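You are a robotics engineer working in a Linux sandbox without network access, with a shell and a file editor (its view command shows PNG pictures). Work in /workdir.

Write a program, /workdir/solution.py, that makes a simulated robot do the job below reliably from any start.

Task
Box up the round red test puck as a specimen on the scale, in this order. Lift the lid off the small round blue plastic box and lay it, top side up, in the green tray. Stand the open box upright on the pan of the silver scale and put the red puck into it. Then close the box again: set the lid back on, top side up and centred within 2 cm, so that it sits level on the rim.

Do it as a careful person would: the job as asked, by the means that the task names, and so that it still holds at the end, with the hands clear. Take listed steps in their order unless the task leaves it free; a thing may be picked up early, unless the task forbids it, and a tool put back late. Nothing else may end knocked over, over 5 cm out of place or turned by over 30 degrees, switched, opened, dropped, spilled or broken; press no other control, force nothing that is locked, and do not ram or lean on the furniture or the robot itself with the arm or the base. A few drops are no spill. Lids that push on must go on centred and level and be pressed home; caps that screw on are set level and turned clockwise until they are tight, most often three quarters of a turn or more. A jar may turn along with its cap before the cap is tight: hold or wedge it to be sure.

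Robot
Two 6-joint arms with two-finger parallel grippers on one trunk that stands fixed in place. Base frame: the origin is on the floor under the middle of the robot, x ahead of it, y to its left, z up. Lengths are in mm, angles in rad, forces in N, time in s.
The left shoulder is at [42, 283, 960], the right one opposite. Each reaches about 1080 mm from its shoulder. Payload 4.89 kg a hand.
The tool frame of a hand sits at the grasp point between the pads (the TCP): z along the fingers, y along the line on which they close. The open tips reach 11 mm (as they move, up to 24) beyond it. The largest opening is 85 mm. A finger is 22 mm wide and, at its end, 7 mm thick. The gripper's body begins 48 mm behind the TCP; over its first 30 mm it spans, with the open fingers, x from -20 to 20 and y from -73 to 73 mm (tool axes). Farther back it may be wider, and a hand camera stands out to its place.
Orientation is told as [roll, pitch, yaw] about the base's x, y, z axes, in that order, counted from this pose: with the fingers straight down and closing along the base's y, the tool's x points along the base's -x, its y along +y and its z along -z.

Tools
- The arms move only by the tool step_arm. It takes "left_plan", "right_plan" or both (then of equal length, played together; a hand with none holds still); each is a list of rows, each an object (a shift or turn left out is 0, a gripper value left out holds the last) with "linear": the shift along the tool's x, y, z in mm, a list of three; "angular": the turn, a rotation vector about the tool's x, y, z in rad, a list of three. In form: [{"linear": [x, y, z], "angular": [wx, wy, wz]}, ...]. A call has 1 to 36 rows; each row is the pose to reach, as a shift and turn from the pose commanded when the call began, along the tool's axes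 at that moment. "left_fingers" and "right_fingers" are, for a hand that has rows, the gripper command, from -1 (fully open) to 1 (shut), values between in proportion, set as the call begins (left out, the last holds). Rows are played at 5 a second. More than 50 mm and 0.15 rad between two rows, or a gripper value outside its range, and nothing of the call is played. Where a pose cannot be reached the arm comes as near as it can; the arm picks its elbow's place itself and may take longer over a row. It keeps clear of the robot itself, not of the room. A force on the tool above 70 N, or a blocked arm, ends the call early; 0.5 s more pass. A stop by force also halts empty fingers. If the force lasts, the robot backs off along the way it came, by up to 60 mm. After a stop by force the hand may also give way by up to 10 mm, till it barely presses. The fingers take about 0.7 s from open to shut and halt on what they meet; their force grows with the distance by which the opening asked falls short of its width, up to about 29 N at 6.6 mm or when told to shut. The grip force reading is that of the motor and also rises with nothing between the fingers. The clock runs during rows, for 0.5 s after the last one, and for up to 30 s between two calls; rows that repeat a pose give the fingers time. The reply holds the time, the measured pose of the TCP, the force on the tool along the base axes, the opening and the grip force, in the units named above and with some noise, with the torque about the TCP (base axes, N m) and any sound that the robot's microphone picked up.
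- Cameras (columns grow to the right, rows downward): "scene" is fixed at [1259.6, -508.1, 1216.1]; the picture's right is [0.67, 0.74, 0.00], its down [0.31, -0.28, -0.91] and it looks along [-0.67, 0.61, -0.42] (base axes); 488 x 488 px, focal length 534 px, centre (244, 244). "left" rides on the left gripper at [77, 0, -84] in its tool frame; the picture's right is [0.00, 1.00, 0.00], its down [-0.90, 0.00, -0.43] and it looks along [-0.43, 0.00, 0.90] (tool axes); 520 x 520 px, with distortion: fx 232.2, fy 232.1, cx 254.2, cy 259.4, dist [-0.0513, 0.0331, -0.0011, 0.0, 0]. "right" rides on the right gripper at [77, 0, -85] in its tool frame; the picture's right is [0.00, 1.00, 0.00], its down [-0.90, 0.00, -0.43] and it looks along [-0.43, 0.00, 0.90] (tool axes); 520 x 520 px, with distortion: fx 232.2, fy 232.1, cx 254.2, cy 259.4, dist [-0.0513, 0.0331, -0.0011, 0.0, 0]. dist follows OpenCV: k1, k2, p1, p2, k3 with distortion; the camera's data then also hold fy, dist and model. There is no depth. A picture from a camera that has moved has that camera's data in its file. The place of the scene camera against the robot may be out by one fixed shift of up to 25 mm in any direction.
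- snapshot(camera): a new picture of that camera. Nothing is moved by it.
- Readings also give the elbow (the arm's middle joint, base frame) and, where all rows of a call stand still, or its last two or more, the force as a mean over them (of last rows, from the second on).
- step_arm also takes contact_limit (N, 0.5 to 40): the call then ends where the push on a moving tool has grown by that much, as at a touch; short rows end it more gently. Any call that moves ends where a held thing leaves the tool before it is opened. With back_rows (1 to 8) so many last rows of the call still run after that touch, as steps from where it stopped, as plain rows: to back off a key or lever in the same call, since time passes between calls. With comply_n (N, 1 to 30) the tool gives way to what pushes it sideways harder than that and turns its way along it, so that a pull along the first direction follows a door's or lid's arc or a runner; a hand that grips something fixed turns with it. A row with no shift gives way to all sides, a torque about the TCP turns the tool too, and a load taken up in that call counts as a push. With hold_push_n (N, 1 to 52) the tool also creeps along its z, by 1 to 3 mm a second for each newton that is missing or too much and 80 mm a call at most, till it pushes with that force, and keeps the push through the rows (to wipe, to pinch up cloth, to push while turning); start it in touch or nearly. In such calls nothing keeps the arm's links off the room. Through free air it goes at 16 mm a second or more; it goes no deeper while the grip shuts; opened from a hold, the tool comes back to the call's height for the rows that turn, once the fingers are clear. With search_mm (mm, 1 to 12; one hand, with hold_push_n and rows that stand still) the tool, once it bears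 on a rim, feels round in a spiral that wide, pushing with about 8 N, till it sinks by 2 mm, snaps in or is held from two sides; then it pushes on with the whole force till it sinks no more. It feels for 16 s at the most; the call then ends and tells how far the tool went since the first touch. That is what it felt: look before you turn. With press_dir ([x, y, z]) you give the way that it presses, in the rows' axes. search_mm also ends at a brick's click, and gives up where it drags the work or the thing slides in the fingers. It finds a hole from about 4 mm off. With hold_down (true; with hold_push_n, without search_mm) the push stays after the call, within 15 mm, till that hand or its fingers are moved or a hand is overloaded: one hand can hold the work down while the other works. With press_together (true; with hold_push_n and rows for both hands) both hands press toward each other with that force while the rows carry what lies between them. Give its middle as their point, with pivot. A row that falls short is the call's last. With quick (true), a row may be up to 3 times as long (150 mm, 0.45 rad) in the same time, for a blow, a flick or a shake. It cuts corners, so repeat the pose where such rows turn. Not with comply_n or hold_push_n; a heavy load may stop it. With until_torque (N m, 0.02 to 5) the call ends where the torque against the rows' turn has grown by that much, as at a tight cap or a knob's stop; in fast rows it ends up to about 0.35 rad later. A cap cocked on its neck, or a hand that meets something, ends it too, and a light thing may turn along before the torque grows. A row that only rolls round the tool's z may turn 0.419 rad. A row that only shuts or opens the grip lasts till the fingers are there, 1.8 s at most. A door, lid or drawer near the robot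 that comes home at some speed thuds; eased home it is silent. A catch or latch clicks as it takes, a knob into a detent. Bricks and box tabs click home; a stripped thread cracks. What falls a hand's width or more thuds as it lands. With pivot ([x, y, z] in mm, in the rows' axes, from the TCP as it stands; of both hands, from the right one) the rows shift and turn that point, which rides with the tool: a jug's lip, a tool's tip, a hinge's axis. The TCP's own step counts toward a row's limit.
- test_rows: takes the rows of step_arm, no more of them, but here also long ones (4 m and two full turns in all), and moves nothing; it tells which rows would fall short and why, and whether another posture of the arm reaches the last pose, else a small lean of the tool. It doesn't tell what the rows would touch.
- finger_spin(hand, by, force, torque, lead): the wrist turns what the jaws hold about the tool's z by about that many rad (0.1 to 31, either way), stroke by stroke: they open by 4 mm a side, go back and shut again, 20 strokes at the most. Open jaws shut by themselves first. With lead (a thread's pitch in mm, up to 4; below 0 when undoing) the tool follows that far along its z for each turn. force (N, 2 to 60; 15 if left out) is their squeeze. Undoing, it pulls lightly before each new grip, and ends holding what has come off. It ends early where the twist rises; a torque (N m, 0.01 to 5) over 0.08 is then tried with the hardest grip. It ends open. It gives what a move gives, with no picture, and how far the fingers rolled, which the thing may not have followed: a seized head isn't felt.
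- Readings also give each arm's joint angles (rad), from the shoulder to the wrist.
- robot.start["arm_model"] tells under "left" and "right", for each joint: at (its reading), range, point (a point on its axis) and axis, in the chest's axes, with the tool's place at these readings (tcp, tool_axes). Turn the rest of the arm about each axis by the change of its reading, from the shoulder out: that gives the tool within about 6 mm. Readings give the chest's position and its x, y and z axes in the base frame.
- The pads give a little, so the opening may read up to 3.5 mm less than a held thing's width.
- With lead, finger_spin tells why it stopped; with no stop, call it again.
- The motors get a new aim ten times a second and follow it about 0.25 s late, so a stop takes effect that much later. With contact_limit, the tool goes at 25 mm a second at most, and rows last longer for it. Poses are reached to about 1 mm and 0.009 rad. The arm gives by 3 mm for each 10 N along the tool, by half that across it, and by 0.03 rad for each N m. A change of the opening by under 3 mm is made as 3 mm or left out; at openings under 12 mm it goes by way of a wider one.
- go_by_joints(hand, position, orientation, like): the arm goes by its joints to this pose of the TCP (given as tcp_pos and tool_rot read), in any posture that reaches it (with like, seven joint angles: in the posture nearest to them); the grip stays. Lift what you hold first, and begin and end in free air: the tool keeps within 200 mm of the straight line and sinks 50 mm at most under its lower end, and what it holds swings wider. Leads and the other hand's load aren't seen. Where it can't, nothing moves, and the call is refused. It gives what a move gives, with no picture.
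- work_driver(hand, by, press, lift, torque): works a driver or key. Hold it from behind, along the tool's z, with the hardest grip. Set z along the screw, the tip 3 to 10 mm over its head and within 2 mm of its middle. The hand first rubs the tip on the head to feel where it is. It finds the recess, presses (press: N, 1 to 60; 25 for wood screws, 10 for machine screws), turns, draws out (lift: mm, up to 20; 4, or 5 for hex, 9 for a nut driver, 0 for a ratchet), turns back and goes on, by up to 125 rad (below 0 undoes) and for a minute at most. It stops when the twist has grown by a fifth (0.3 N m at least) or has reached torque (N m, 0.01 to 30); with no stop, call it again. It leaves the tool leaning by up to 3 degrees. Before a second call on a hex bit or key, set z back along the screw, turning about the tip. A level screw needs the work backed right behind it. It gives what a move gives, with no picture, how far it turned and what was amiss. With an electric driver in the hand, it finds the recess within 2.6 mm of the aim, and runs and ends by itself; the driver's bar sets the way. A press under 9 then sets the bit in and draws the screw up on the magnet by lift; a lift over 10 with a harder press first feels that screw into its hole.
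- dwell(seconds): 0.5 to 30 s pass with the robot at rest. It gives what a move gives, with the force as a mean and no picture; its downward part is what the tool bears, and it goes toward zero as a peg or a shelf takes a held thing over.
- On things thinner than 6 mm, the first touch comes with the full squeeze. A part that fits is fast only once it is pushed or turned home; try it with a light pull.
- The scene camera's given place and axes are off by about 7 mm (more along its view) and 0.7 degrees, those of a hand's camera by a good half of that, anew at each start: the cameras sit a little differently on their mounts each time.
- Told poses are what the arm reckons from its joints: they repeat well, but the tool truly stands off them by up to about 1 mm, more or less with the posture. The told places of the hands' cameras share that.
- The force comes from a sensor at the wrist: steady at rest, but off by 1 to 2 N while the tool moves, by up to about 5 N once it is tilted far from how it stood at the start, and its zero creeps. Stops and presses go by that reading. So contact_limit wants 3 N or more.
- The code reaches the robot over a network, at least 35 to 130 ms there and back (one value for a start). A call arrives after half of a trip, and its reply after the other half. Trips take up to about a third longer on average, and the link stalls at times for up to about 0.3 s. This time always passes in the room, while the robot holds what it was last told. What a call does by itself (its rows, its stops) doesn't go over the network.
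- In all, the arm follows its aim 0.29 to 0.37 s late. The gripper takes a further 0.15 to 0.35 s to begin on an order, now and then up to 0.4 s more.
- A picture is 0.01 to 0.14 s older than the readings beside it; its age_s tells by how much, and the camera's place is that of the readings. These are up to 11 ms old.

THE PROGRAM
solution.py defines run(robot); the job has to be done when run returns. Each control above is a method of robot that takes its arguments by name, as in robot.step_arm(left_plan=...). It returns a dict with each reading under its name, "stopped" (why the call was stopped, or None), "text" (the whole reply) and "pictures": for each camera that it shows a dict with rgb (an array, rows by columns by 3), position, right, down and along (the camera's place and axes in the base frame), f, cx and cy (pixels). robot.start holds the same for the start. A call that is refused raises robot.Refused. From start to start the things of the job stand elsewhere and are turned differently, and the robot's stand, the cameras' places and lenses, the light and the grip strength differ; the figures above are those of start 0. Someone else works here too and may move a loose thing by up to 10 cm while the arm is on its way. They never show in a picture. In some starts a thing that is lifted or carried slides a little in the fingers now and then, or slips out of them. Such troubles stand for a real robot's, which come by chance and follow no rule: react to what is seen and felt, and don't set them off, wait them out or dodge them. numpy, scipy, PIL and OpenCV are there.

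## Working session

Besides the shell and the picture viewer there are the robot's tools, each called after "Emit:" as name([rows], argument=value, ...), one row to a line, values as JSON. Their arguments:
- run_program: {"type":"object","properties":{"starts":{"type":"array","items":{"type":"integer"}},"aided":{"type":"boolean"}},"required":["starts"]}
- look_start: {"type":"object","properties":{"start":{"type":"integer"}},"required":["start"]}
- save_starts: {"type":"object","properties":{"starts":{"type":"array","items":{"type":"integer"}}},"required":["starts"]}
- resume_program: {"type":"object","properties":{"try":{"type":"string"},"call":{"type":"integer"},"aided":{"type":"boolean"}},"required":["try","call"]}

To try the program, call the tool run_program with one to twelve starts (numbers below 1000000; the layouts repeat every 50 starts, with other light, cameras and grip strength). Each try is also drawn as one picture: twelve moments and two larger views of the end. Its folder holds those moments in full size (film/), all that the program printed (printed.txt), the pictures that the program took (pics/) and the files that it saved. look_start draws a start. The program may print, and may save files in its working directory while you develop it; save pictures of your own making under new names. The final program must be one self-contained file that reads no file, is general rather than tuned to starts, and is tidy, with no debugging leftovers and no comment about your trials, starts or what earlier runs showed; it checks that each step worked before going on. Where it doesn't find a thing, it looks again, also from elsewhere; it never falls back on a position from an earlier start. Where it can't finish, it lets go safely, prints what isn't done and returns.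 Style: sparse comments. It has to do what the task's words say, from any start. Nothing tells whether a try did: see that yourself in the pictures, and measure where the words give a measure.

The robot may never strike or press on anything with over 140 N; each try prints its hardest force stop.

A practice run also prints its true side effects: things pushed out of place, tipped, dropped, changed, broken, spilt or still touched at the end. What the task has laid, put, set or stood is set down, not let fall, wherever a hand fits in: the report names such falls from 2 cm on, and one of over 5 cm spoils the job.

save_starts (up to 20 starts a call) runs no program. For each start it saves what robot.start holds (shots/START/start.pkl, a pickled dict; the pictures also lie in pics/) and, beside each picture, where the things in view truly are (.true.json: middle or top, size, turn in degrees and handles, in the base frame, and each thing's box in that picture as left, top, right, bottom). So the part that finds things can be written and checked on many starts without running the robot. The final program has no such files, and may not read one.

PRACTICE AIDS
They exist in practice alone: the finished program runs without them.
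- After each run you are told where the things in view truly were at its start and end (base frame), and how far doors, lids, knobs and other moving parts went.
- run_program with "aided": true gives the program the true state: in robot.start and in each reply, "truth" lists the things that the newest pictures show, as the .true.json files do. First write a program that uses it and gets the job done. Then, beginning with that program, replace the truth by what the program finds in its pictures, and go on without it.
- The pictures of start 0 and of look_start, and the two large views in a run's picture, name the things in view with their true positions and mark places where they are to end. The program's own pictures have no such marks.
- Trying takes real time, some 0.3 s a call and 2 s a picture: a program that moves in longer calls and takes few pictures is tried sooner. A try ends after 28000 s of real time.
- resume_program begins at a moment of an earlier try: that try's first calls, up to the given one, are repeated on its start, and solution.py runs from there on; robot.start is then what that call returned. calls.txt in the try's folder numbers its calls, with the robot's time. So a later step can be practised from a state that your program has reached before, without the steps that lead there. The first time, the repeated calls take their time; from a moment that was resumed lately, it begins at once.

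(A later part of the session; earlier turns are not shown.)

```bash
cd /workdir && ls && cat build.sh && wc -l src/*.py && cat src/p1_vision.py
```

```text
__pycache__
build.sh
calx.pkl
dev.py
ed.py
lg.sh
lk.py
m2.py
mkh.py
mont.py
off.py
pics
runs
scen.py
shots
solution.py
src
src_v1
src_v2
src_v3
start0
t1.py
t10.py
t11.py
t12.py
t13.py
t14.py
t15.py
t16.py
t17.py
t18.py
t19.py
t2.py
t3.py
t4.py
t5.py
t6.py
t7.py
t8.py
t9.py
tab.py
tab2.py
#!/bin/sh
cd /workdir; cat src/p1_vision.py src/p2_arm.py src/p3_job.py > solution.py
[ "$1" = final ] || cat src/x_debug.py >> solution.py
python3 -m py_compile solution.py
  507 src/p1_vision.py
  155 src/p2_arm.py
  682 src/p3_job.py
   20 src/x_cal.py
   64 src/x_debug.py
 1428 total
"""Box up the red test puck on the scale: lid to tray, box to pan, puck in, lid on.

Lengths are in mm, angles in rad. Things are found by fitting their outlines to the pictures.
"""
from copy import copy
from dataclasses import dataclass, field
from functools import cached_property
from itertools import product

import cv2
import numpy as np
from scipy.spatial.transform import Rotation

UP = np.array([0.0, 0.0, 1.0])
OPEN_GAP = 85.0
TRAY_FLOOR, BOX_FLOOR = 4.0, 2.0        # thicknesses
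TRAY_INSIDE = np.array([62.5, 52.5])    # half sizes
SCALE_SIZE = np.array([220.0, 170.0])
DISPLAY_SHIFT, PAN_SHIFT = 88.0, 18.0   # from the scale's middle, to opposite ends
BUTTON = np.array([-85.0, -55.0, 18.0])     # the scale's black one, with x towards the pan
FAINTEST = {"blue": 0.03, "red": 0.3, "green": 0.1}     # least hue that can still be a thing of that colour
WOOD = np.array([1.10, 1.0, 0.83])      # the table's colour in neutral light


class Trouble(Exception):
    """Something didn't work; it may be tried again."""


# ---------------------------------------------------------------- geometry

def turned(vector):
    return cv2.Rodrigues(np.asarray(vector, float))[0]


def heading(angle):
    return np.array([np.cos(angle), np.sin(angle), 0.0])


def wrapped(angle):
    return (angle + np.pi) % (2 * np.pi) - np.pi


def apart(a, b):
    return np.linalg.norm((a - b)[..., :2], axis=-1)


def at_height(point, z):
    return np.array([point[0], point[1], z])


def ring(radius, z=0.0, count=48):
    return np.array([radius * heading(a) + z * UP for a in (np.arange(count) + 0.5) * 2 * np.pi / count])


def prism(radius, low, high, half=(0.0, 0.0)):
    """Vertices of a cylinder or, with half sizes, of a block with rounded corners."""
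    points = np.vstack([ring(radius, low), ring(radius, high)])
    return points + np.sign(points) * [*half, 0]


def block(xs, ys, zs):
    return np.array(list(product(xs, ys, zs)), float)


def best(poses):
    return max((p for p in poses if p is not None), key=lambda p: p.score, default=None)


@dataclass
class Pose:
    """A frame; that of a thing sits in the middle of its underside."""
    at: np.ndarray
    axes: np.ndarray = field(default_factory=lambda: np.eye(3))
    score: float = 0.0

    def to_world(self, points):
        return points @ self.axes.T + self.at

    def to_local(self, points):
        return (points - self.at) @ self.axes

    def carrying(self, other):
        return Pose(self.to_world(other.at), self.axes @ other.axes, other.score)

    def relative(self, other):
        return Pose(self.to_local(other.at), self.axes.T @ other.axes, other.score)

    @property
    def tilt(self):
        return np.arccos(np.clip(self.axes[2, 2], -1, 1))

    @property
    def upright(self):
        return self.tilt < 0.16

    @property
    def askew(self):
        return 0.16 <= self.tilt <= np.pi - 0.16

    @property
    def slope(self):
        """The heading towards which it is tilted."""
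        return np.arctan2(self.axes[1, 2], self.axes[0, 2])

    @property
    def yaw(self):
        return np.arctan2(self.axes[1, 0], self.axes[0, 0])


@dataclass(eq=False)
class Shape:
    name: str
    colour: str
    radius: float
    height: float
    parts: list
    yaws: tuple = (0.0,)

    def middle(self, pose):
        return pose.to_world(self.height / 2 * UP)

    def centred(self, middle, axes, score=0.0):
        return Pose(middle - self.height / 2 * axes[:, 2], axes, score)

    def lowest(self, pose):
        return pose.to_world(self.parts[0])[:, 2].min()

    def flipped(self, pose):
        return self.centred(self.middle(pose), pose.axes * [1, -1, -1], pose.score)


LID = Shape("lid", "blue", 34.5, 10.0, [prism(34.5, 0, 10)])
BOX = Shape("box", "blue", 32.0, 30.0, [prism(32, 0, 30)])
CLOSED_BOX = Shape("closed box", "blue", 34.5, 40.0, [prism(32, 0, 30), prism(34.5, 30, 40)])
PUCK = Shape("puck", "red", 25.0, 22.0, [prism(25, 0, 22)])
TRAY = Shape("tray", "green", 65.0, 40.0, [prism(6, 0, 40, (58.5, 48.5))], tuple(np.arange(12) * np.pi / 12))
SCALE = Shape("scale", "", 110.0, 18.0, [prism(15, 0, 18, (95, 70))])
BARE_SPOT = Shape("free spot", "", 60.0, 0.0, [])
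TUMBLES = [turned(tilt * heading(angle)) for tilt, count in ((0, 1), (0.4, 6), (0.8, 10), (1.2, 12), (1.57, 11))
           for angle in np.arange(count) * 2 * np.pi / count]


def finger_reach(gap):
    """How far the tips stand beyond the TCP; they swing on a 57 mm link."""
    return np.sqrt(57.15 ** 2 - (gap / 2 - 4.9) ** 2) - 32.5


def hand_parts(gap):
    """The gripper as convex parts in the tool frame."""
    tip, y = finger_reach(gap), gap / 2
    finger = [block((-11, 11), (y, y + 8), (tip - 38, tip)),
              np.vstack([block((-8, 8), (y + 6, y + 12), (tip - 10,)),
                         block((-14, 14), (y + 4, y + 26), (tip - 42,))]),
              np.vstack([block((-20, 20), (y, y + 28), (tip - 42,)),
                         block((-20, 20), (8, 73), (-62,))])]
    return finger + [part * [1, -1, 1] for part in finger] + [block((-22, 22), (-45, 45), (-70, -50))]


# ---------------------------------------------------------------- pictures

def told_camera(picture):
    return Pose(np.array(picture["position"], float), np.array([picture[k] for k in ("right", "down", "along")]).T)


class View:
    """A picture, its camera, and which of its pixels are clear of the hand and its load."""

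    def __init__(self, picture, camera=None, gains=1.0):
        self.camera = camera or told_camera(picture)
        self.focal = np.array([picture["f"], picture.get("fy", picture["f"])])
        self.centre = np.array([picture["cx"], picture["cy"]])
        self.dist = np.array(picture.get("dist", np.zeros(5)), float)
        self.rgb = cv2.GaussianBlur((picture["rgb"] * gains).astype(np.float32), (0, 0), 0.7)
        self.clear = np.ones(self.rgb.shape[:2], np.float32)
        r, g, b = cv2.split(self.rgb)
        self.level = level = self.rgb.max(axis=2) + 10
        pink = (level > 150) & ((r - 2 * g + b) / level > 0.12) & ((r - g) / level > 0.15)
        self.masks = {"blue": ((b - g) / level > 0.06) & ((b - r) / level > 0.13),
                      "red": ((r - np.maximum(g, b)) / level > 0.42) | pink,
                      "green": (g - np.maximum(r, b)) / level > 0.15}
        self.tints = {"blue": b - (r + g) / 2, "red": r - g, "green": g - (r + b) / 2}

    @cached_property
    def tabletop(self):
        """Brightness against the table's where a pixel has the table's hue, else 0."""
        r, g, b = cv2.split(cv2.blur(self.rgb, (3, 3)))
        warm, rosy = (r - b) / self.level, (r - g) / self.level
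        likely = (self.clear > 0) & (warm > 0.12) & (warm < 0.5) & (rosy > 0)
        if not likely.any():
            return np.zeros_like(self.level)
        likely &= self.level >= 0.7 * np.percentile(self.level[likely], 90)
        alike = (np.abs(warm - np.median(warm[likely])) < 0.08) & (np.abs(rosy - np.median(rosy[likely])) < 0.05)
        return alike * self.clear * self.level / np.median(self.level[likely])

    def ideal(self, points):
        local = self.camera.to_local(points)
        return np.clip(local[..., :2] / np.maximum(local[..., 2:], 1e-3), -30, 30)

    def project(self, points):
        x, y = np.moveaxis(self.ideal(points), -1, 0)
        k1, k2, p1, p2, k3 = self.dist
        r2 = np.minimum(x * x + y * y, 4.0)
        gain = 1 + r2 * (k1 + r2 * (k2 + r2 * k3)) + 2 * (p1 * y + p2 * x)
        return np.stack([x * gain + p2 * r2, y * gain + p1 * r2], -1) * self.focal + self.centre

    def on_plane(self, pixel, z):
        flat = ((np.asarray(pixel) - self.centre) / self.focal).reshape(1, 1, 2)
        ray = self.camera.axes @ np.append(cv2.undistortPoints(flat, np.eye(3), self.dist), 1)
        return self.camera.at + ray * (z - self.camera.at[2]) / min(ray[2], -1e-3)

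    def read(self, image, points):
        return sample(image, self.project(points))

    def silhouette(self, parts, pose, grow=0):
        mask = np.zeros(self.clear.shape, np.uint8)
        for part in parts:
            corners = self.project(pose.to_world(part)).round().astype(np.int32)
            cv2.fillConvexPoly(mask, cv2.convexHull(corners), 1)
        return cv2.dilate(mask, np.ones((2 * grow + 1,) * 2, np.uint8)) > 0

    def without(self, parts, pose):
        view = copy(self)
        view.clear = np.where(self.silhouette(parts, pose, 4), np.float32(0), self.clear)
        return view


def white_balance(picture):
    """Channel gains that take out a camera's colour cast, judged by the table."""
    view = View(picture)
    wood = view.rgb[view.tabletop > 0.8]
    if len(wood) < 3000:
        return np.ones(3)
    colour = np.median(wood, axis=0)
    return np.clip(WOOD * colour[1] / colour, 0.88, 1.14)


def sample(image, pixels):
    """The image at a list or grid of pixels; 0 outside it."""
    grid = pixels.astype(np.float32).reshape(len(pixels), -1, 2)
    values = cv2.remap(image.astype(np.float32, copy=False), grid, None, cv2.INTER_LINEAR)
    return values.reshape(pixels.shape[:-1] + image.shape[2:])


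def outline(view, shape, pose, count=90):
    """Points on the shape's silhouette and their outward normals in the picture."""
    solids = [pose.to_world(part) for part in shape.parts]
    flats = [view.ideal(solid).astype(np.float32) for solid in solids]
    hulls = [cv2.convexHull(flat, returnPoints=False)[:, 0] for flat in flats]
    points, normals = [], []
    for solid, flat, hull in zip(solids, flats, hulls):
        loop = np.append(hull, hull[0])
        run = np.append(0, np.cumsum(np.linalg.norm(np.diff(flat[loop], axis=0), axis=1)))
        marks = (np.arange(count) + 0.5) * run[-1] / count
        rim = np.stack([np.interp(marks, run, solid[loop, k]) for k in range(3)], -1)
        along = view.project(np.roll(rim, -1, 0)) - view.project(np.roll(rim, 1, 0))
        normal = along[:, ::-1] * [1, -1] / (np.linalg.norm(along, axis=1)[:, None] + 1e-9)
        keep = np.ones(count, bool)
        for other, edge in zip(flats, hulls):
            if other is not flat:
                keep &= [cv2.pointPolygonTest(other[edge], q, False) <= 0 for q in view.ideal(rim).tolist()]
        points.append(rim[keep])
        normals.append(normal[keep])
    return np.vstack(points), np.vstack(normals)


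def find_edges(image, pixels, normals, reach):
    """Offset, along each normal, of the steepest fall in the image, and the size of that fall."""
    steps = np.arange(-reach - 1.5, reach + 1.6, 0.5)
    profile = sample(image, pixels[:, None] + steps[:, None] * normals[:, None])
    fall = profile[:, :-4] - profile[:, 4:]
    peak = fall[:, 1:-1].argmax(axis=1) + 1
    before, top, after = (fall[np.arange(len(peak)), peak + k] for k in (-1, 0, 1))
    fine = np.clip(0.5 * (after - before) / np.maximum(2 * top - before - after, 1e-6), -1, 1)
    return steps[peak + 2] + 0.5 * fine, top


def edge_motion(view, points, normals):
    """Pixels that each edge moves along its normal per mm of its point along x, y and z."""
    base = view.project(points)
    return np.stack([((view.project(points + 0.1 * d) - base) * normals).sum(1) for d in np.eye(3)], -1) * 10


def robust_step(jacobian, offsets, usable, slack, so_far, scale):
    """Least-squares step that ignores outliers; slack is the prior's spread for each unknown."""
    prior = 1 / np.maximum(np.square(slack), 1e-10)
    step = np.zeros(len(prior))
    for _ in range(6):
        weights = usable / (1 + ((offsets - jacobian @ step) / scale) ** 2) ** 2
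        step = np.linalg.solve(jacobian.T @ (weights[:, None] * jacobian) + np.diag(prior),
                               jacobian.T @ (weights * offsets) - prior * so_far)
    return step


def edge_terms(view, shape, pose, reach):
    """For each outline point: how its pixel moves with the pose, where its edge lies, and how well it agrees."""
    points, normals = outline(view, shape, pose)
    pixels, tint, mask = view.project(points), view.tints[shape.colour], view.masks[shape.colour]
    hue = tint / view.level
    offsets, falls = find_edges(tint, pixels, normals, reach)

    def borders(edges, margin):
        inner, outer = edges - margin * normals, edges + margin * normals
        within = sample(mask, inner) > 0.5 if reach > 4 else sample(hue, inner) > FAINTEST[shape.colour]
        return within & (sample(mask, outer) < 0.5) & (sample(hue, inner) - sample(hue, outer) > 0.03)

    shown = sample(view.clear, pixels) > 0.99
    if shape.colour == "blue" and reach < 4:      # lid, box and puck may overlap in the picture
        shown &= (sample(mask, pixels + 4 * normals) < 0.5) & (sample(view.masks["red"], pixels) < 0.1)
    motion = edge_motion(view, points, normals)
    allowed = 0.8 + 0.015 * shape.radius * np.linalg.norm(motion, axis=1) * (1 + (shape is TRAY))
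    good = shown & borders(pixels + offsets[:, None] * normals, 3) & (falls > 3)
    return (np.hstack([motion, np.cross(points - pose.at, motion)]), offsets + 0.25, allowed,
            shown, good, shown & borders(pixels, 2.5))


def fit(views, shape, pose, rise=0.0, turn=(0.0, 0.0, 0.0), drift=30.0, least=0.6):
    """Refine a pose on the colour edges; rise, turn and drift say how far its height, axes and place may stray.

    The score is the share of the visible outline that matches, if the share `least` is visible.
    """
    slack = np.array([drift, drift, rise, *turn[:2], 0.3 if shape is TRAY else turn[2]])
    total = np.zeros(6)
    for reach in (10, 8, 6, 4, 3, 3):
        terms = zip(*(edge_terms(view, shape, pose, reach) for view in views))
        jacobian, offsets, allowed, shown, good, rough = map(np.concatenate, terms)
        step = robust_step(jacobian, offsets, good, slack, total, reach / 2)
        pose, total = Pose(pose.at + step[:3], turned(step[3:]) @ pose.axes), total + step
    exact = good & (np.abs(offsets - jacobian @ step) < allowed)
    pose.score = (0.6 * exact.sum() + 0.4 * rough.sum()) / max(shown.sum(), least * len(shown))
    return pose


def patches(view, shape):
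    """The pixels of the shape's colour; the box may hold the puck."""
    mask = (view.masks[shape.colour] | (view.masks["red"] & (shape is BOX))) & (view.clear > 0)
    return cv2.morphologyEx(mask.astype(np.uint8), cv2.MORPH_CLOSE, np.ones((3, 3), np.uint8))


def coarse_match(views, shape, middle, shifts, turns):
    """For each turn, the shifted pose at which the shape's colour best fills its outline; best first."""
    signed = [(2 * patches(view, shape).astype(np.float32) - 1) * view.clear for view in views]
    poses = []
    for axes in turns:
        match = 0
        for view, image in zip(views, signed):
            rim = outline(view, shape, shape.centred(middle, axes), 32)[0] - middle
            inner, outer = (view.read(image, middle + shifts[:, None] + k * rim).mean(1) for k in (0.85, 1.15))
            match = match + (inner - outer / 2) / len(views)
        poses.append(shape.centred(middle + shifts[match.argmax()], axes, match.max()))
    return sorted(poses, key=lambda pose: -pose.score)


def guesses(view, shape, z, near, within, turns):
    """Rough poses at about height z, one for each patch of the shape's colour that could be it."""
    _, _, stats, middles = cv2.connectedComponentsWithStats(patches(view, shape))
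    for area, middle in zip(stats[1:, cv2.CC_STAT_AREA], middles[1:]):
        seed = view.on_plane(middle, z + shape.height / 2) if area >= 40 else None
        if seed is None or apart(seed, view.camera.at) > 1800 or (near is not None and apart(seed, near) > within):
            continue
        share = area / max(view.silhouette(shape.parts, shape.centred(seed, np.eye(3))).sum(), 1)
        steps = 12 if share < 1.4 else 30       # a large patch may be several things
        span = np.arange(-steps, steps + 1) * 0.1 * shape.radius
        if share > 0.15:
            pose = coarse_match([view], shape, seed, block(span, span, (0,)), turns)[0]
            if pose.score > 0.3:
                yield pose


def hollowness(view, shape, pose):
    """From -1 to 1, whether the shade changes sharply just inside the upper face's edge, as it does at a rim."""
    rings = np.array([pose.to_world(ring(shape.radius - inset, shape.height)) for inset in np.arange(1.8, 12, 1.4)])
    shades = view.read(np.log(view.rgb[..., 2] + 10), rings)[:, (view.read(view.clear, rings) > 0.99).all(axis=0)]
    if not shades.size:
        return 0.0
    return np.clip((np.percentile(np.abs(shades[3:] - shades[:-3]).max(axis=0), 65) - 0.25) / 0.15, -1, 1)


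def topness(view, shape, pose):
    """From -1 to 1, whether the upper face looks like the thing's top: the box's is hollow, the lid's plain."""
    far = np.linalg.norm(pose.at - view.camera.at) > 400
    return 0.0 if far or shape not in (LID, BOX) else hollowness(view, shape, pose) * (1 if shape is BOX else -1)


def detect(view, shape, z, near=None, within=np.inf, rise=0.0):
    """The best match of a shape that stands upright at about height z, or None."""
    turns = [turned(yaw * UP) for yaw in shape.yaws]
    poses = (fit([view], shape, guess, rise) for guess in guesses(view, shape, z, near, within, turns))
    return best(p for p in poses if p.score > 0.6 and topness(view, shape, p) >= 0)


def fit_tumbled(views, shape, rough):
    """The pose of a round thing that may lie any way; its ends aren't told apart."""
    span = np.arange(-24, 25, 6)
    starts = coarse_match(views, shape, shape.middle(rough), block(span, span, span[1:]), TUMBLES)[:6]
    pose = best(fit(views, shape, start, 20, (0.3, 0.3, 0.3)) for start in starts + [rough])
    return shape.flipped(pose) if pose.tilt > np.pi / 2 else pose


def oriented(views, shape, pose):
    """The pose, flipped if the faces that show say so."""
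    votes = 0.0
    for view in views:
        sight = view.camera.at - shape.middle(pose)
        facing = pose.axes[:, 2] @ sight / np.linalg.norm(sight)
        face = pose if facing > 0 else shape.flipped(pose)
        if shape is not PUCK:
            votes += facing ** 3 * topness(view, shape, face)
        elif pose.tilt > 1.2:       # its top has a brass pin
            votes += facing ** 3 * (0.5 - view.read(view.masks["red"], face.to_world(ring(2, shape.height, 6))).mean())
    return pose if votes >= 0 else shape.flipped(pose)


def scale_evidence(view, middle, yaw, half, cell, unseen):
    """On a level grid, how well each of the scale's four sides and a display at either end would match."""
    axes = turned(yaw * UP)
    ticks = np.arange(-half, half + 1, cell)
    grid = middle + ticks[:, None, None] * axes[:, 0] + ticks[None, :, None] * axes[:, 1]
    pixels = view.project(grid)
    r, g, b = cv2.split(sample(view.rgb, pixels))
    shown = cv2.erode(sample(view.clear, pixels), np.ones((3, 3), np.uint8)) > 0.99
    level = r + g + b + 40

    def mean(image, length, width):
        return cv2.blur(image.astype(np.float32), (int(width / cell) | 1, int(length / cell) | 1))

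    def ahead(image, distance, axis):
        return np.roll(image, -round(distance / cell), axis)

    sides = []
    for axis, sign in product((0, 1), (1, -1)):
        warmer, lighter = (ahead(a, sign * cell, axis) - ahead(a, -sign * cell, axis)
                           for a in ((r - b) / level, np.log(level)))
        edge = np.clip(warmer / 0.035, -0.3, 1) / 2 + np.clip(np.abs(lighter) / 0.2, 0, 1) / 2
        strip = (0, SCALE_SIZE[1] - 30) if axis == 0 else (SCALE_SIZE[0] - 30, 0)
        sides.append(ahead(mean(np.where(shown, edge, unseen), *strip), sign * SCALE_SIZE[axis] / 2, axis))
    green = np.where(shown, (g - r) / level, 0)
    patch, beside = mean(green, 20, 60), mean(green, 12, 60)
    display = np.clip((patch - ahead(beside, 22, 0) / 2 - ahead(beside, -22, 0) / 2) / 0.025, 0, 1)
    display *= (patch < 0.08) & (mean(shown, 56, 60) > 0.7)
    rim = int(SCALE_SIZE[0] / 2 / cell) + 2
    inner = np.s_[rim:-rim, rim:-rim]
    return (grid[inner], np.array([side[inner] for side in sides]),
            ahead(display, DISPLAY_SHIFT, 0)[inner], ahead(display, -DISPLAY_SHIFT, 0)[inner])


def match_scale(view, middle, yaw, half, cell):
    """The best place for the scale's top at this yaw, and how clearly its x points away from the display."""
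    grid, sides, front, back = scale_evidence(view, middle, yaw, half, cell, 0.35)
    score = 0.55 * sides.mean(axis=0) + 0.2 * sides.min(axis=0) + 0.25 * np.maximum(front, back)
    peak = np.unravel_index(score.argmax(), score.shape)
    return Pose(grid[peak], turned(yaw * UP), score[peak]), back[peak] - front[peak]


def dark_spot(view, point):
    """From 0 to 1, how much darker a small level spot is than its surround."""
    if view.read(view.clear, point + ring(18)).min() < 0.99:
        return 0.0
    inner, outer = (np.median(view.read(view.level, point + ring(radius))) for radius in (6, 18))
    return np.clip(2 - 2 * inner / outer, 0, 1)


def detect_scale(view, table, near, within):
    """The scale's pose or None, and a vector that points to its pan's end as far as that shows."""
    middle = at_height(near, table + SCALE.height)
    top = best(match_scale(view, middle, yaw, within + 130, 5)[0] for yaw in np.radians(np.arange(0, 180, 5)))
    top, lead = max((match_scale(view, top.at, top.yaw + d, 140, 4) for d in np.radians(np.arange(-4, 5))),
                    key=lambda match: match[0].score)
    if top.score - 0.1 * abs(lead) < 0.6:
        return None, np.zeros(3)
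    pose = Pose(top.at - SCALE.height * UP, top.axes, top.score)
    lead += sum(sign * dark_spot(view, pose.to_world(BUTTON * [sign, sign, 1])) for sign in (1, -1))
    return pose, lead * pose.axes[:, 0]


def scale_stands(view, pose):
    """Whether all that shows of the scale's sides is still where it was."""
    _, sides, _, _ = scale_evidence(view, pose.at + SCALE.height * UP, pose.yaw, 128, 4, 0.7)
    return sides.min(axis=0).max() > 0.45


def fit_mount(picture, mount, gap):
    """A hand camera's true pose in the tool frame, from the edges of the open finger pads."""
    view = View(picture, mount)
    tip, y = finger_reach(gap), gap / 2
    edges = [((8.6, y + 1.5, tip), (8.6, y + 5, tip)), ((5, y, tip), (-5, y, tip)),
             ((-10.8, y, tip - 6), (-10.8, y, tip - 28))]
    points, normals = [], []
    for (a, b), side in product(edges, (1, -1)):
        line = np.linspace(a, b, 10) * [1, side, 1]
        first, last, pad = view.project(np.array([line[0], line[-1], [0, side * y, tip - 15]]))
        normal = (last - first)[::-1] * [1, -1] / np.linalg.norm(last - first)
        points.append(line)
        normals.append(np.tile(normal * np.sign(normal @ (first - pad)), (10, 1)))
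    points, normals = np.vstack(points), np.vstack(normals)
    dark = -view.rgb.mean(axis=2)
    across, along = np.arange(-12, 12.1), np.arange(-20, 20.1, 2)
    shifts = block(across, across, along) @ mount.axes.T
    pixels, probes = view.project(points[1::2] - shifts[:, None]), 2 * normals[1::2]
    contrast = sample(dark, pixels - probes) - sample(dark, pixels + probes)
    shift = shifts[np.argmax(np.sqrt(np.clip(contrast, 0, None)).sum(axis=1))]
    for reach in (3, 2, 2):
        offsets, falls = find_edges(dark, view.project(points - shift), normals, reach)
        jacobian = -edge_motion(view, points - shift, normals)
        step = robust_step(jacobian, offsets, falls > 12, np.full(3, 6.0), shift, 1.0)
        shift = shift + step
    hits = (falls > 12) & (np.abs(offsets - jacobian @ step) < 0.8)
    return Pose(mount.at + shift, mount.axes, hits.mean())
```

```bash
cd /workdir && cat src/p2_arm.py
```

```text
# ---------------------------------------------------------------- arms

@dataclass
class Stance:
    """A tool pose: the fingers point down and lean towards the heading yaw; the camera rides behind."""
    at: np.ndarray
    yaw: float
    lean: float = 0.0

    @property
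    def tool(self):
        return Pose(self.at, turned(self.yaw * UP) @ turned([0, np.pi - self.lean, 0]))

    def moved(self, shift):
        return Stance(self.at + shift, self.yaw, self.lean)

    def ahead(self, distance):
        return self.moved(distance * heading(self.yaw))

    def at_height(self, z):
        return Stance(at_height(self.at, z), self.yaw, self.lean)


def swing_and_yaw(tool):
    """The level rotation vector that swings the fingers from straight down, and the yaw that remains."""
    normal = np.cross(tool.axes[:, 2], UP)
    swing = normal / np.sinc(np.arccos(np.clip(-tool.axes[2, 2], -1, 1)) / np.pi)
    level = turned(-swing) @ tool.axes
    return swing, np.arctan2(-level[0, 1], level[1, 1])


class Arm:
    def __init__(self, robot, side):
        self.robot, self.side, self.reading = robot, side, robot.start
        self.load = self.grip = None        # the held shape and its pose in the tool frame
        self.mount = self.told_mount = self.tool.relative(told_camera(robot.start["pictures"][side]))
        self.gains = white_balance(robot.start["pictures"][side])
        model = robot.start["arm_model"][side]
        points, across = np.array(model["point"]), np.array(model["axis"][1])
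        flat = points - np.outer(points @ across, across)
        self.base = np.array([*points[0, :2], points[1, 2]]) + robot.start["chest position"]
        self.offset = (points[5] - points[0]) @ across
        self.span = np.linalg.norm(flat[3] - flat[1]) + np.linalg.norm(flat[4] - flat[3])
        self.link = np.linalg.norm(np.cross(points[6] - points[5], model["axis"][6]))
        self.length = abs((model["tcp"] - points[5]) @ model["axis"][6])

    @property
    def gap(self):
        return self.reading[self.side + "_finger_gap"]

    @property
    def tool(self):
        axes = Rotation.from_euler("xyz", self.reading[self.side + "_tool_rot"]).as_matrix()
        return Pose(np.array(self.reading[self.side + "_tcp_pos"], float), axes * [-1, 1, -1])

    @property
    def stance(self):
        swing, yaw = swing_and_yaw(self.tool)
        return Stance(self.tool.at, yaw, swing @ heading(yaw - np.pi / 2))

    def bearing(self, point):
        """The heading of the arm's plane when its wrist is over the point."""
        x, y, _ = point - self.base
        return np.arctan2(y, x) - np.arcsin(np.clip(self.offset / np.hypot(x, y), -1, 1))

    def twist(self, stance):
        return wrapped(stance.yaw - self.bearing(stance.at))

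    def forearm(self, stance):
        """Where the forearm ends, and the direction of the link from there to the wrist."""
        tool = stance.tool
        wrist = tool.at - self.length * tool.axes[:, 2]
        across = heading(self.bearing(wrist) + np.pi / 2)
        link = np.cross(tool.axes[:, 2], across)
        link /= np.linalg.norm(link)
        return wrist - self.link * link - self.offset * across, link

    def reaches(self, stance, margin=12.0):
        end, link = self.forearm(stance)
        stretch = np.linalg.norm(end - self.base)
        return 230 < stretch < self.span - margin and -stance.tool.axes[:, 0] @ link > np.cos(2.85)

    def drawn_in(self, stance):
        """The stance, moved towards the robot as far as it takes to reach it."""
        for _ in range(80):
            if self.reaches(stance, 6.0) or apart(stance.at, self.base) < 500:
                break
            stance = stance.moved(-5 * heading(self.bearing(stance.at)))
        return stance

    def play(self, poses, **options):
        tool = self.tool
        rows = [{"linear": tool.to_local(p.at).tolist(),
                 "angular": Rotation.from_matrix(tool.axes.T @ p.axes).as_rotvec().tolist()} for p in poses]
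        self.reading = self.robot.step_arm(**{self.side + "_plan": rows}, **options)
        return self.reading["stopped"]

    def move(self, goal, pace, **options):
        """Go straight to the goal at up to pace mm a row; returns why the arm stopped early, if it did."""
        def key(tool):
            swing, yaw = swing_and_yaw(tool)
            return np.array([*tool.at, *swing, self.bearing(tool.at) + self.twist(Stance(tool.at, yaw))])

        first, last = key(self.tool), key(goal.tool)
        turn = np.linalg.norm((last - first)[3:])
        rows = int(np.ceil(max(np.linalg.norm((last - first)[:3]) / pace, turn / 0.12, 1)))
        speeds = np.array([0.3, 0.7] + [1.0] * (rows - 2) + [0.7, 0.3] if pace > 10 else [1.0] * rows + [0.0])
        keys = first + np.outer(np.cumsum(speeds) / speeds.sum(), last - first)
        path = [Pose(k[:3], turned(k[3:6]) @ Stance(k[:3], k[6]).tool.axes) for k in keys]
        stopped = None
        for piece in np.array_split(path, int(np.ceil(max(len(path) / 36, turn / 2.5)))):
            stopped = stopped or self.play(piece, **options)
        if self.load and not self.holds(self.load):
            raise Trouble(f"the {self.load.name} slipped out of the fingers")
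        return stopped

    def go(self, goal, pace=None):
        stopped = self.move(goal, pace or (25.0 if self.load else 42.0))
        if stopped or np.linalg.norm(self.tool.at - goal.at) > 8:
            raise Trouble(f"the {self.side} arm didn't get there ({stopped or 'out of reach'})")

    def feel(self, goal, pace=5.0):
        """Move slowly and stop at a touch; tells whether there was one."""
        return bool(self.move(goal, pace, contact_limit=4.5))

    def set_gap(self, gap):
        self.play([self.tool], **{self.side + "_fingers": float(1 - 2 * gap / OPEN_GAP)})

    def holds(self, shape):
        return -7 < self.gap - 2 * shape.radius < 3

    def look(self, picture=None):
        """A view from the hand; on the way it checks the camera's mount or how the load lies."""
        picture = picture or self.robot.snapshot(camera=self.side)["pictures"][self.side]
        if self.mount.score < 0.9 and self.gap > OPEN_GAP - 2:
            mount = fit_mount(picture, self.told_mount, self.gap)
            self.mount = mount if mount.score > max(self.mount.score, 0.6) else self.mount
        view = View(picture, self.tool.carrying(self.mount), self.gains).without(hand_parts(self.gap), self.tool)
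        if self.load:
            self.follow_load(View(picture, self.mount, self.gains))
            view = view.without(self.load.parts, self.tool.carrying(self.grip))
        return view

    def follow_load(self, view):
        """Between the pads a load can only slide along x and z, and swing about y."""
        def refit(dx, dz):
            return fit([view], self.load, Pose(self.grip.at + [dx, 0, dz], self.grip.axes), 10, (0, 0.1, 0))

        if fit([view], self.load, self.grip, drift=0.7).score > 0.8:
            return
        grip = best(refit(dx, dz) for dx, dz in product((-8, 0, 8), (-6, 0, 6)))
        if grip.score > max(fit([view], self.load, self.grip, drift=0.7).score + 0.1, 0.6):
            self.grip = grip
```

```bash
cd /workdir && sed -n 1,360p src/p3_job.py
```

```text
# ---------------------------------------------------------------- grasps

@dataclass(eq=False)
class Site:
    """Where a thing is put: over a marker, its underside at the height rest, the fingertips no lower than rim."""
    name: str
    marker: Shape
    rest: float
    rim: float
    tolerance: float
    peek: float = 0.0       # how far the hand must overshoot for its camera to see the marker past the load


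IN_TRAY = Site("in the tray", TRAY, TRAY_FLOOR, TRAY_FLOOR, 32.0, 45.0)
ON_PAN = Site("on the pan", SCALE, SCALE.height, SCALE.height, 32.0)
IN_BOX = Site("in the box", BOX, BOX_FLOOR, BOX.height, 8.0, 45.0)
ON_BOX = Site("on the box", BOX, BOX.height, 0.0, 7.0, 45.0)
ON_TABLE = Site("on the table", BARE_SPOT, 0.0, 0.0, 40.0)
STEPS = [(LID, IN_TRAY), (BOX, ON_PAN), (PUCK, IN_BOX), (LID, ON_BOX)]
LOOSE = (LID, BOX, PUCK)
TWIN = {LID: BOX, BOX: LID}     # these two can pass for one another

CARRY_HEIGHT = 58.0     # of a load's underside over the table; the others are the TCP's
CLEAR_HEIGHT, CLOSE_HEIGHT, LOOK_HEIGHT, SEARCH_HEIGHT = 85.0, 130.0, 190.0, 290.0
FOREARM_HEIGHT = 150.0
TRAY_GAP = 78.0
PUCK_GRIP = 16.0        # the fingers don't fit into the box beside the puck, so they take it no deeper
LEANS = np.arange(-16, 12) * 0.07       # beyond these the hand's body or its camera would meet the table
ROUNDS = 24


def grip_depth(shape, site):
    """How far below a level thing's top the lowest corner of a fingertip goes."""
    return PUCK_GRIP if site is IN_BOX else min(shape.height - 1.8, 22.0)


def leans(shape, site):
    """The leans of the hand, least first; for the sites of the job only those that give a broad hold."""
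    return [lean for lean in sorted(LEANS, key=abs)
            if site is ON_TABLE or abs(lean) < 0.65 and grip_depth(shape, site) - 11 * abs(np.sin(lean)) > 5.5]


def grasp_stance(shape, pose, site, yaw, lean):
    """The stance that takes the thing by its round side, at the middle of what the pads cover of it."""
    middle, slant = shape.middle(pose), max(abs(lean), 1e-3)
    if pose.askew:
        hold = min(middle[2] - shape.lowest(pose) - 2, 7 + 11 * np.sin(slant))
    else:
        hold = grip_depth(shape, site) / 2
        middle = middle + (shape.height / 2 - hold) * UP
    rear = hold * np.tan(slant)
    front = min(hold / np.tan(slant), 22 / np.cos(slant) - rear)
    ahead = np.copysign(1, lean) * (11 * np.cos(slant) - (front - rear) / 2)
    tips = Stance(middle + ahead * heading(yaw) + (11 * np.sin(slant) - hold) * UP, yaw, lean)
    return tips.moved(-finger_reach(2 * shape.radius) * tips.tool.axes[:, 2])


def release_lean(grip):
    """The lean that holds a load nearest to upright, and the tilt that is left.

    A load that would fall back on its top from there is set down flat on its top.
    """
    needed = np.arctan2(-grip.axes[0, 2], -grip.axes[2, 2])
    lean = np.clip(needed, LEANS[0], LEANS[-1])
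    return (lean, abs(needed - lean)) if abs(needed - lean) < 1.45 else (wrapped(needed + np.pi), np.pi)


def release_stance(shape, grip, site, point, yaw, extra=0.0):
    """The stance in which the load, or else a fingertip, touches down at the point."""
    stance = Stance(point, yaw, release_lean(grip)[0] + extra)
    load = stance.tool.carrying(grip)
    tips = stance.tool.to_world(hand_parts(2 * shape.radius)[0])[:, 2].min()
    lowest = min(shape.lowest(load), tips + site.rest - site.rim)
    return stance.moved(point - at_height(shape.middle(load), lowest))


def hand_points(gap):
    """Points on the outside of the fingers, and of the body and the camera, in the tool frame."""
    fingers = [(x, gap / 2 + np.interp(up, (0, 10, 42), (8, 12, 26)), finger_reach(gap) - up)
               for x, up in product((-11, 11), np.arange(0, 42, 4))]
    body = np.vstack([block((-25, 0, 25), (gap / 2 + 40,), (-50, -78)), block((60, 105), (28,), (-72,)),
                      block((-40,), (30,), (-90, -140, -200))])
    return [np.vstack([part, np.multiply(part, [1, -1, 1])]) for part in (fingers, body)]


# ---------------------------------------------------------------- the job

def cheapest(options):
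    return min((option for option in options if option[0] < np.inf), key=lambda option: option[0], default=None)


def scene_view(pictures):
    return View(pictures["scene"], gains=white_balance(pictures["scene"]))


class Job:
    def __init__(self, robot):
        self.robot = robot
        self.arms = [Arm(robot, "left"), Arm(robot, "right")]
        self.working = None
        self.table = None
        self.where = {}
        self.pan_side = np.zeros(3)
        self.unsure = set()         # things that may have fallen or tipped
        self.failed_grasps, self.failed_spots = [], []
        self.views = []
        self.lid_was_laid = self.puck_inside = False

    # -- looking

    def look(self, arm, picture=None):
        self.views = self.views[:2] + self.views[2:][-5:] + [arm.look(picture)]
        return self.views[-1]

    def engage(self, arm):
        """Give this arm the table; the other one waits by its shoulder."""
        if self.working is not arm:
            self.park(next(other for other in self.arms if other is not arm))
            self.working = arm

    def park(self, arm):
        self.rise(arm, LOOK_HEIGHT)
        spot = arm.base + [400, 0, 110]
        if np.linalg.norm(arm.tool.at - spot) > 30:
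            arm.go(Stance(spot, arm.bearing(spot)))

    def rise(self, arm, height=CLEAR_HEIGHT):
        """Straight up till the fingers are over all low things, then on as the reach allows."""
        for z in (CLEAR_HEIGHT, height):
            if self.table is not None and arm.tool.at[2] < self.table + z - 10:
                arm.go(arm.drawn_in(arm.stance.at_height(self.table + z)))

    def overlook(self, arm, point, height=LOOK_HEIGHT, twist=0.0):
        """A view of the point from well above."""
        self.engage(arm)
        self.rise(arm, CLOSE_HEIGHT if apart(arm.tool.at, point) > 150 else CLEAR_HEIGHT)
        stance = Stance(point, arm.bearing(point) + twist).at_height(self.table + height)
        if apart(arm.drawn_in(stance).at, point) > 80 and not arm.load and not twist:
            stance.lean = 0.3
        arm.go(arm.drawn_in(stance))
        return self.look(arm)

    def search_views(self, near=None):
        """Ever more views: from over the last known place, from the fixed camera, from all round."""
        if near is not None:
            yield self.overlook(self.nearest_arm(near), near, SEARCH_HEIGHT, 0.8)
        yield scene_view(self.robot.snapshot(camera="scene")["pictures"])
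        for arm in self.arms:
            self.engage(arm)
            self.rise(arm, LOOK_HEIGHT)
            z = arm.tool.at[2] if self.table is None else self.table + SEARCH_HEIGHT
            for inward, distance in ((0, 480), (0.8, 480), (0.7, 760), (0.35, 760), (0, 760)):
                spot = arm.base + distance * heading(-np.sign(arm.base[1]) * inward)
                arm.go(arm.drawn_in(Stance(spot, arm.bearing(spot)).at_height(z)))
                yield self.look(arm)

    def survey(self):
        """Find the table's height and the things, first in the pictures of the start."""
        pictures = self.robot.start["pictures"]
        views = [self.look(arm, pictures[arm.side]) for arm in self.arms] + [scene_view(pictures)]
        if not self.measure_table(views) and not any(self.measure_table([view]) for view in self.search_views()):
            raise Trouble("nothing of the job is in sight")
        for shape in (CLOSED_BOX, TRAY, SCALE, PUCK):
            poses = [self.seen_in(view, shape) for view in views]
            for pose in filter(None, poses[:2]):
                pose.score += 0.2       # the hands' cameras are the more exact
            self.where[shape] = best(poses) or self.search(shape)

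    def measure_table(self, views):
        """The things' sizes in the pictures tell how far away they are."""
        starts = self.arms[0].base[2] - np.array([80, 160, 240, 320])
        poses = [best(detect(view, shape, z, rise=80) for z in starts)
                 for view, shape in product(views, (CLOSED_BOX, TRAY, PUCK))]
        heights = [p.at[2] for p in poses if p and p.score > 0.7]
        self.table = float(np.median(heights)) if heights else None
        return bool(heights)

    def find_closed_box(self, arm):
        """A close view of the closed box fixes the table's height."""
        self.inspect(arm, CLOSED_BOX)
        box = self.where[CLOSED_BOX]
        arm.go(arm.drawn_in(Stance(box.at + 105 * UP, arm.bearing(box.at))))
        box = detect(self.look(arm), CLOSED_BOX, box.at[2], box.at, 230, rise=12)
        if box is None or box.score < 0.7 or arm.mount.score == 0 or apart(box.at, arm.tool.at) > 120:
            raise Trouble("no good close view of the closed box")
        del self.where[CLOSED_BOX]
        self.table = box.at[2]
        for pose in self.where.values():
            pose.at[2] = self.table
        self.where.update({BOX: box, LID: Pose(box.at + BOX.height * UP)})

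    def seen_in(self, view, shape, near=None, within=230.0):
        """The shape's pose in this view, upright on one of the known levels, or None."""
        if shape is SCALE:
            pose, side = detect_scale(view, self.table, *((near, within) if near is not None else ((700, 0), 600)))
            self.pan_side += side
            return pose
        if shape not in LOOSE:
            return detect(view, shape, self.table, near, within, rise=12)
        twin = TWIN.get(shape)
        if twin and fit([view], twin, self.where[twin], drift=3, least=1.0).score > 0.7:
            view = self.without_twin(view, shape)
        rises = [0, SCALE.height] + [BOX.height, SCALE.height + BOX.height] * (shape is LID)
        poses = filter(None, (detect(view, shape, self.table + rise, near, within) for rise in rises))
        pose = max(poses, key=lambda p: p.score + 0.15 * self.rests(shape, p), default=None)
        return fit([view], shape, self.resting(shape, pose.at)) if pose and self.rests(shape, pose) else pose

    def without_twin(self, view, shape):
        twin = TWIN.get(shape)
        return view.without(twin.parts, self.where[twin]) if twin else view

    def glimpse(self, view, shape, near=None):
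        """Like seen_in, but a thing that lies any other way is told too, with a score of 0."""
        if shape not in LOOSE or CLOSED_BOX in self.where:
            return self.seen_in(view, shape, near)
        for within in (70.0, 230.0):
            pose = self.seen_in(view, shape, near, within)
            if pose:
                return pose
            rough = guesses(self.without_twin(view, shape), shape, self.table + 12, near, within, TUMBLES)
            pose = best(fit_tumbled([view], shape, p) for p in rough if p.score > 0.6)
            if pose and pose.score > 0.6:
                return Pose(pose.at, pose.axes)
        return None

    def search(self, shape, misses=()):
        """Look everywhere but in the poses where it wasn't."""
        for view in self.search_views(misses[0].at if misses else None):
            for miss in misses[1:]:
                view = view.without(shape.parts, miss)
            pose = self.glimpse(self.without_twin(view, shape), shape)
            if pose:
                return pose
        raise Trouble(f"the {shape.name} is nowhere to be seen")

    def inspect(self, arm, shape):
        """Look at a thing from above and note where it is; search for it if it has gone."""
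        misses = []
        for twist in (0.0, 0.0, -0.7, 0.7):
            expected = self.where[shape]
            pose = self.glimpse(self.overlook(arm, expected.at, twist=twist), shape, expected.at)
            misses += [] if pose else [expected]
            self.where[shape] = pose or self.search(shape, misses)
            if pose and apart(pose.at, expected.at) < 70:
                if shape in LOOSE and (shape in self.unsure or pose.score < 0.7 or not self.rests(shape, pose)):
                    self.examine(arm, shape)
                return
            arm = self.nearest_arm(self.where[shape].at)
        raise Trouble(f"no good view of the {shape.name}")

    def examine(self, arm, shape):
        """Three close views tell how a thing lies that may have fallen."""
        self.unsure.add(shape)
        rough = self.where[shape]
        views = [self.overlook(arm, shape.middle(rough), CLOSE_HEIGHT, twist) for twist in (-1.2, 1.2, 0.0)]
        pose = fit_tumbled(views, shape, rough)
        middle = shape.middle(pose)
        level = fit(views, shape, self.resting(shape, middle))
        if level.score > pose.score - 0.02 or pose.upright and abs(middle[2] - shape.middle(level)[2]) < 5:
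            pose = level
        elif pose.upright:
            pose = shape.centred(middle, np.eye(3), pose.score)
        if pose.score < 0.55 or shape.lowest(pose) < self.table - 6:
            raise Trouble(f"can't make out how the {shape.name} lies")
        self.where[shape] = oriented(views, shape, pose)
        if self.rests(shape, self.where[shape]):
            self.unsure.remove(shape)

    # -- where things are

    def in_tray(self, point):
        return TRAY in self.where and (np.abs(self.where[TRAY].to_local(point)[:2]) < TRAY_INSIDE).all()

    def resting(self, shape, point):
        """The pose in which the shape would stand, on the table or a known thing, at this point."""
        box, scale = self.where.get(BOX), self.where.get(SCALE)
        if shape is LID and box and apart(point, box.at) < BOX.radius:
            return Pose(at_height(point, box.at[2] + BOX.height))
        if scale and (np.abs(scale.to_local(point)[:2]) < SCALE_SIZE / 2).all():
            return Pose(at_height(point, self.table + SCALE.height))
        return Pose(at_height(point, self.table + TRAY_FLOOR * self.in_tray(point)))

    def rests(self, shape, pose):
        return abs(self.resting(shape, pose.at).at[2] - pose.at[2]) < 5 and pose.upright

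    def centre(self, site):
        """The middle of the site, at the height of a thing's underside there."""
        marker = self.where[site.marker]
        along = marker.axes[:, 0]
        point = marker.at + (site is ON_PAN) * PAN_SHIFT * np.clip(self.pan_side @ along, -1, 1) * along
        return at_height(point, (point[2] if site.marker is BOX else self.table) + site.rest)

    def placed(self, shape, site):
        pose, centre = self.where[shape], self.centre(site)
        return apart(pose.at, centre) < site.tolerance and abs(pose.at[2] - centre[2]) < 5 and pose.upright

    def steps_left(self):
        if not self.lid_was_laid:
            return STEPS
        done = [True, self.placed(BOX, ON_PAN) and BOX not in self.unsure, self.puck_inside,
                self.placed(LID, ON_BOX) and LID not in self.unsure]
        lid, box = LID.middle(self.where[LID]), BOX.middle(self.where[BOX])
        if apart(lid, box) < BOX.radius + LID.radius - 5 and lid[2] > box[2] and not all(done[:3]):
            done[0] = done[3] = False
        return [step for step, finished in zip(STEPS, done) if not finished]

    # -- planning

    def nearest_arm(self, point):
        """The arm at work if it gets about over the point, else the nearer one."""
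        if self.working and self.shortfall(self.working, point) < 40:
            return self.working
        return min(self.arms, key=lambda arm: apart(arm.base, point))

    def shortfall(self, arm, point):
        """By how much an upright hand fails to get over the point."""
        return apart(arm.drawn_in(Stance(point, arm.bearing(point)).at_height(self.table + 110)).at, point)

    def aim(self, site):
        """Where the underside of the thing is to go; a far pan is used on its near side."""
        point = self.centre(site)
        if site is ON_PAN:
            arm = min(self.arms, key=lambda a: apart(a.base, point))
            point -= heading(arm.bearing(point)) * min(self.shortfall(arm, point), 20.0)
        return point

    def opening(self, shape, point):
        return min(TRAY_GAP if self.in_tray(point) else OPEN_GAP, 2 * shape.radius + 22)

    def clearance(self, stance, shape):
        """How far the hand stays from the table and the known things; height, being surer, counts fivefold."""
        points = np.vstack(hand_points(self.opening(shape, stance.at)) + hand_points(2 * shape.radius))
        points = stance.tool.to_world(points)
        gaps = [5 * (points[:, 2] - self.table)]
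        for other in {*LOOSE, TRAY, SCALE} - {shape}:
            local = self.where[other].to_local(points)
            if other is TRAY:
                beside = (np.abs(local[:, :2]) - TRAY_INSIDE).max(axis=1)
                beside = -beside if self.in_tray(stance.at) else beside - 3
            elif other is SCALE:
                beside = (np.abs(local[:, :2]) - SCALE_SIZE / 2).max(axis=1)
            else:
                beside = apart(local, 0) - other.radius
            gaps.append(np.maximum(beside, 5 * (local[:, 2] - other.height)))
        return np.min(gaps)

    def crowding(self, stance, shape):
        """A cost for coming near known things, and for the parts of the hand that aren't seen to be in free space."""
        clearance = self.clearance(stance, shape)
        cost = 0.5 * max(8 - clearance, 0) if clearance > 0 else np.inf
        for part, weight in zip(hand_points(self.opening(shape, stance.at)), (2.0, 10.0)):
            points = stance.tool.to_world(part)
            free = points[:, 2] > self.table + LOOK_HEIGHT
            for view in self.views:
                free |= view.read(view.tabletop, points) > 0.3
            cost += weight * np.mean(~free)
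        return cost
```

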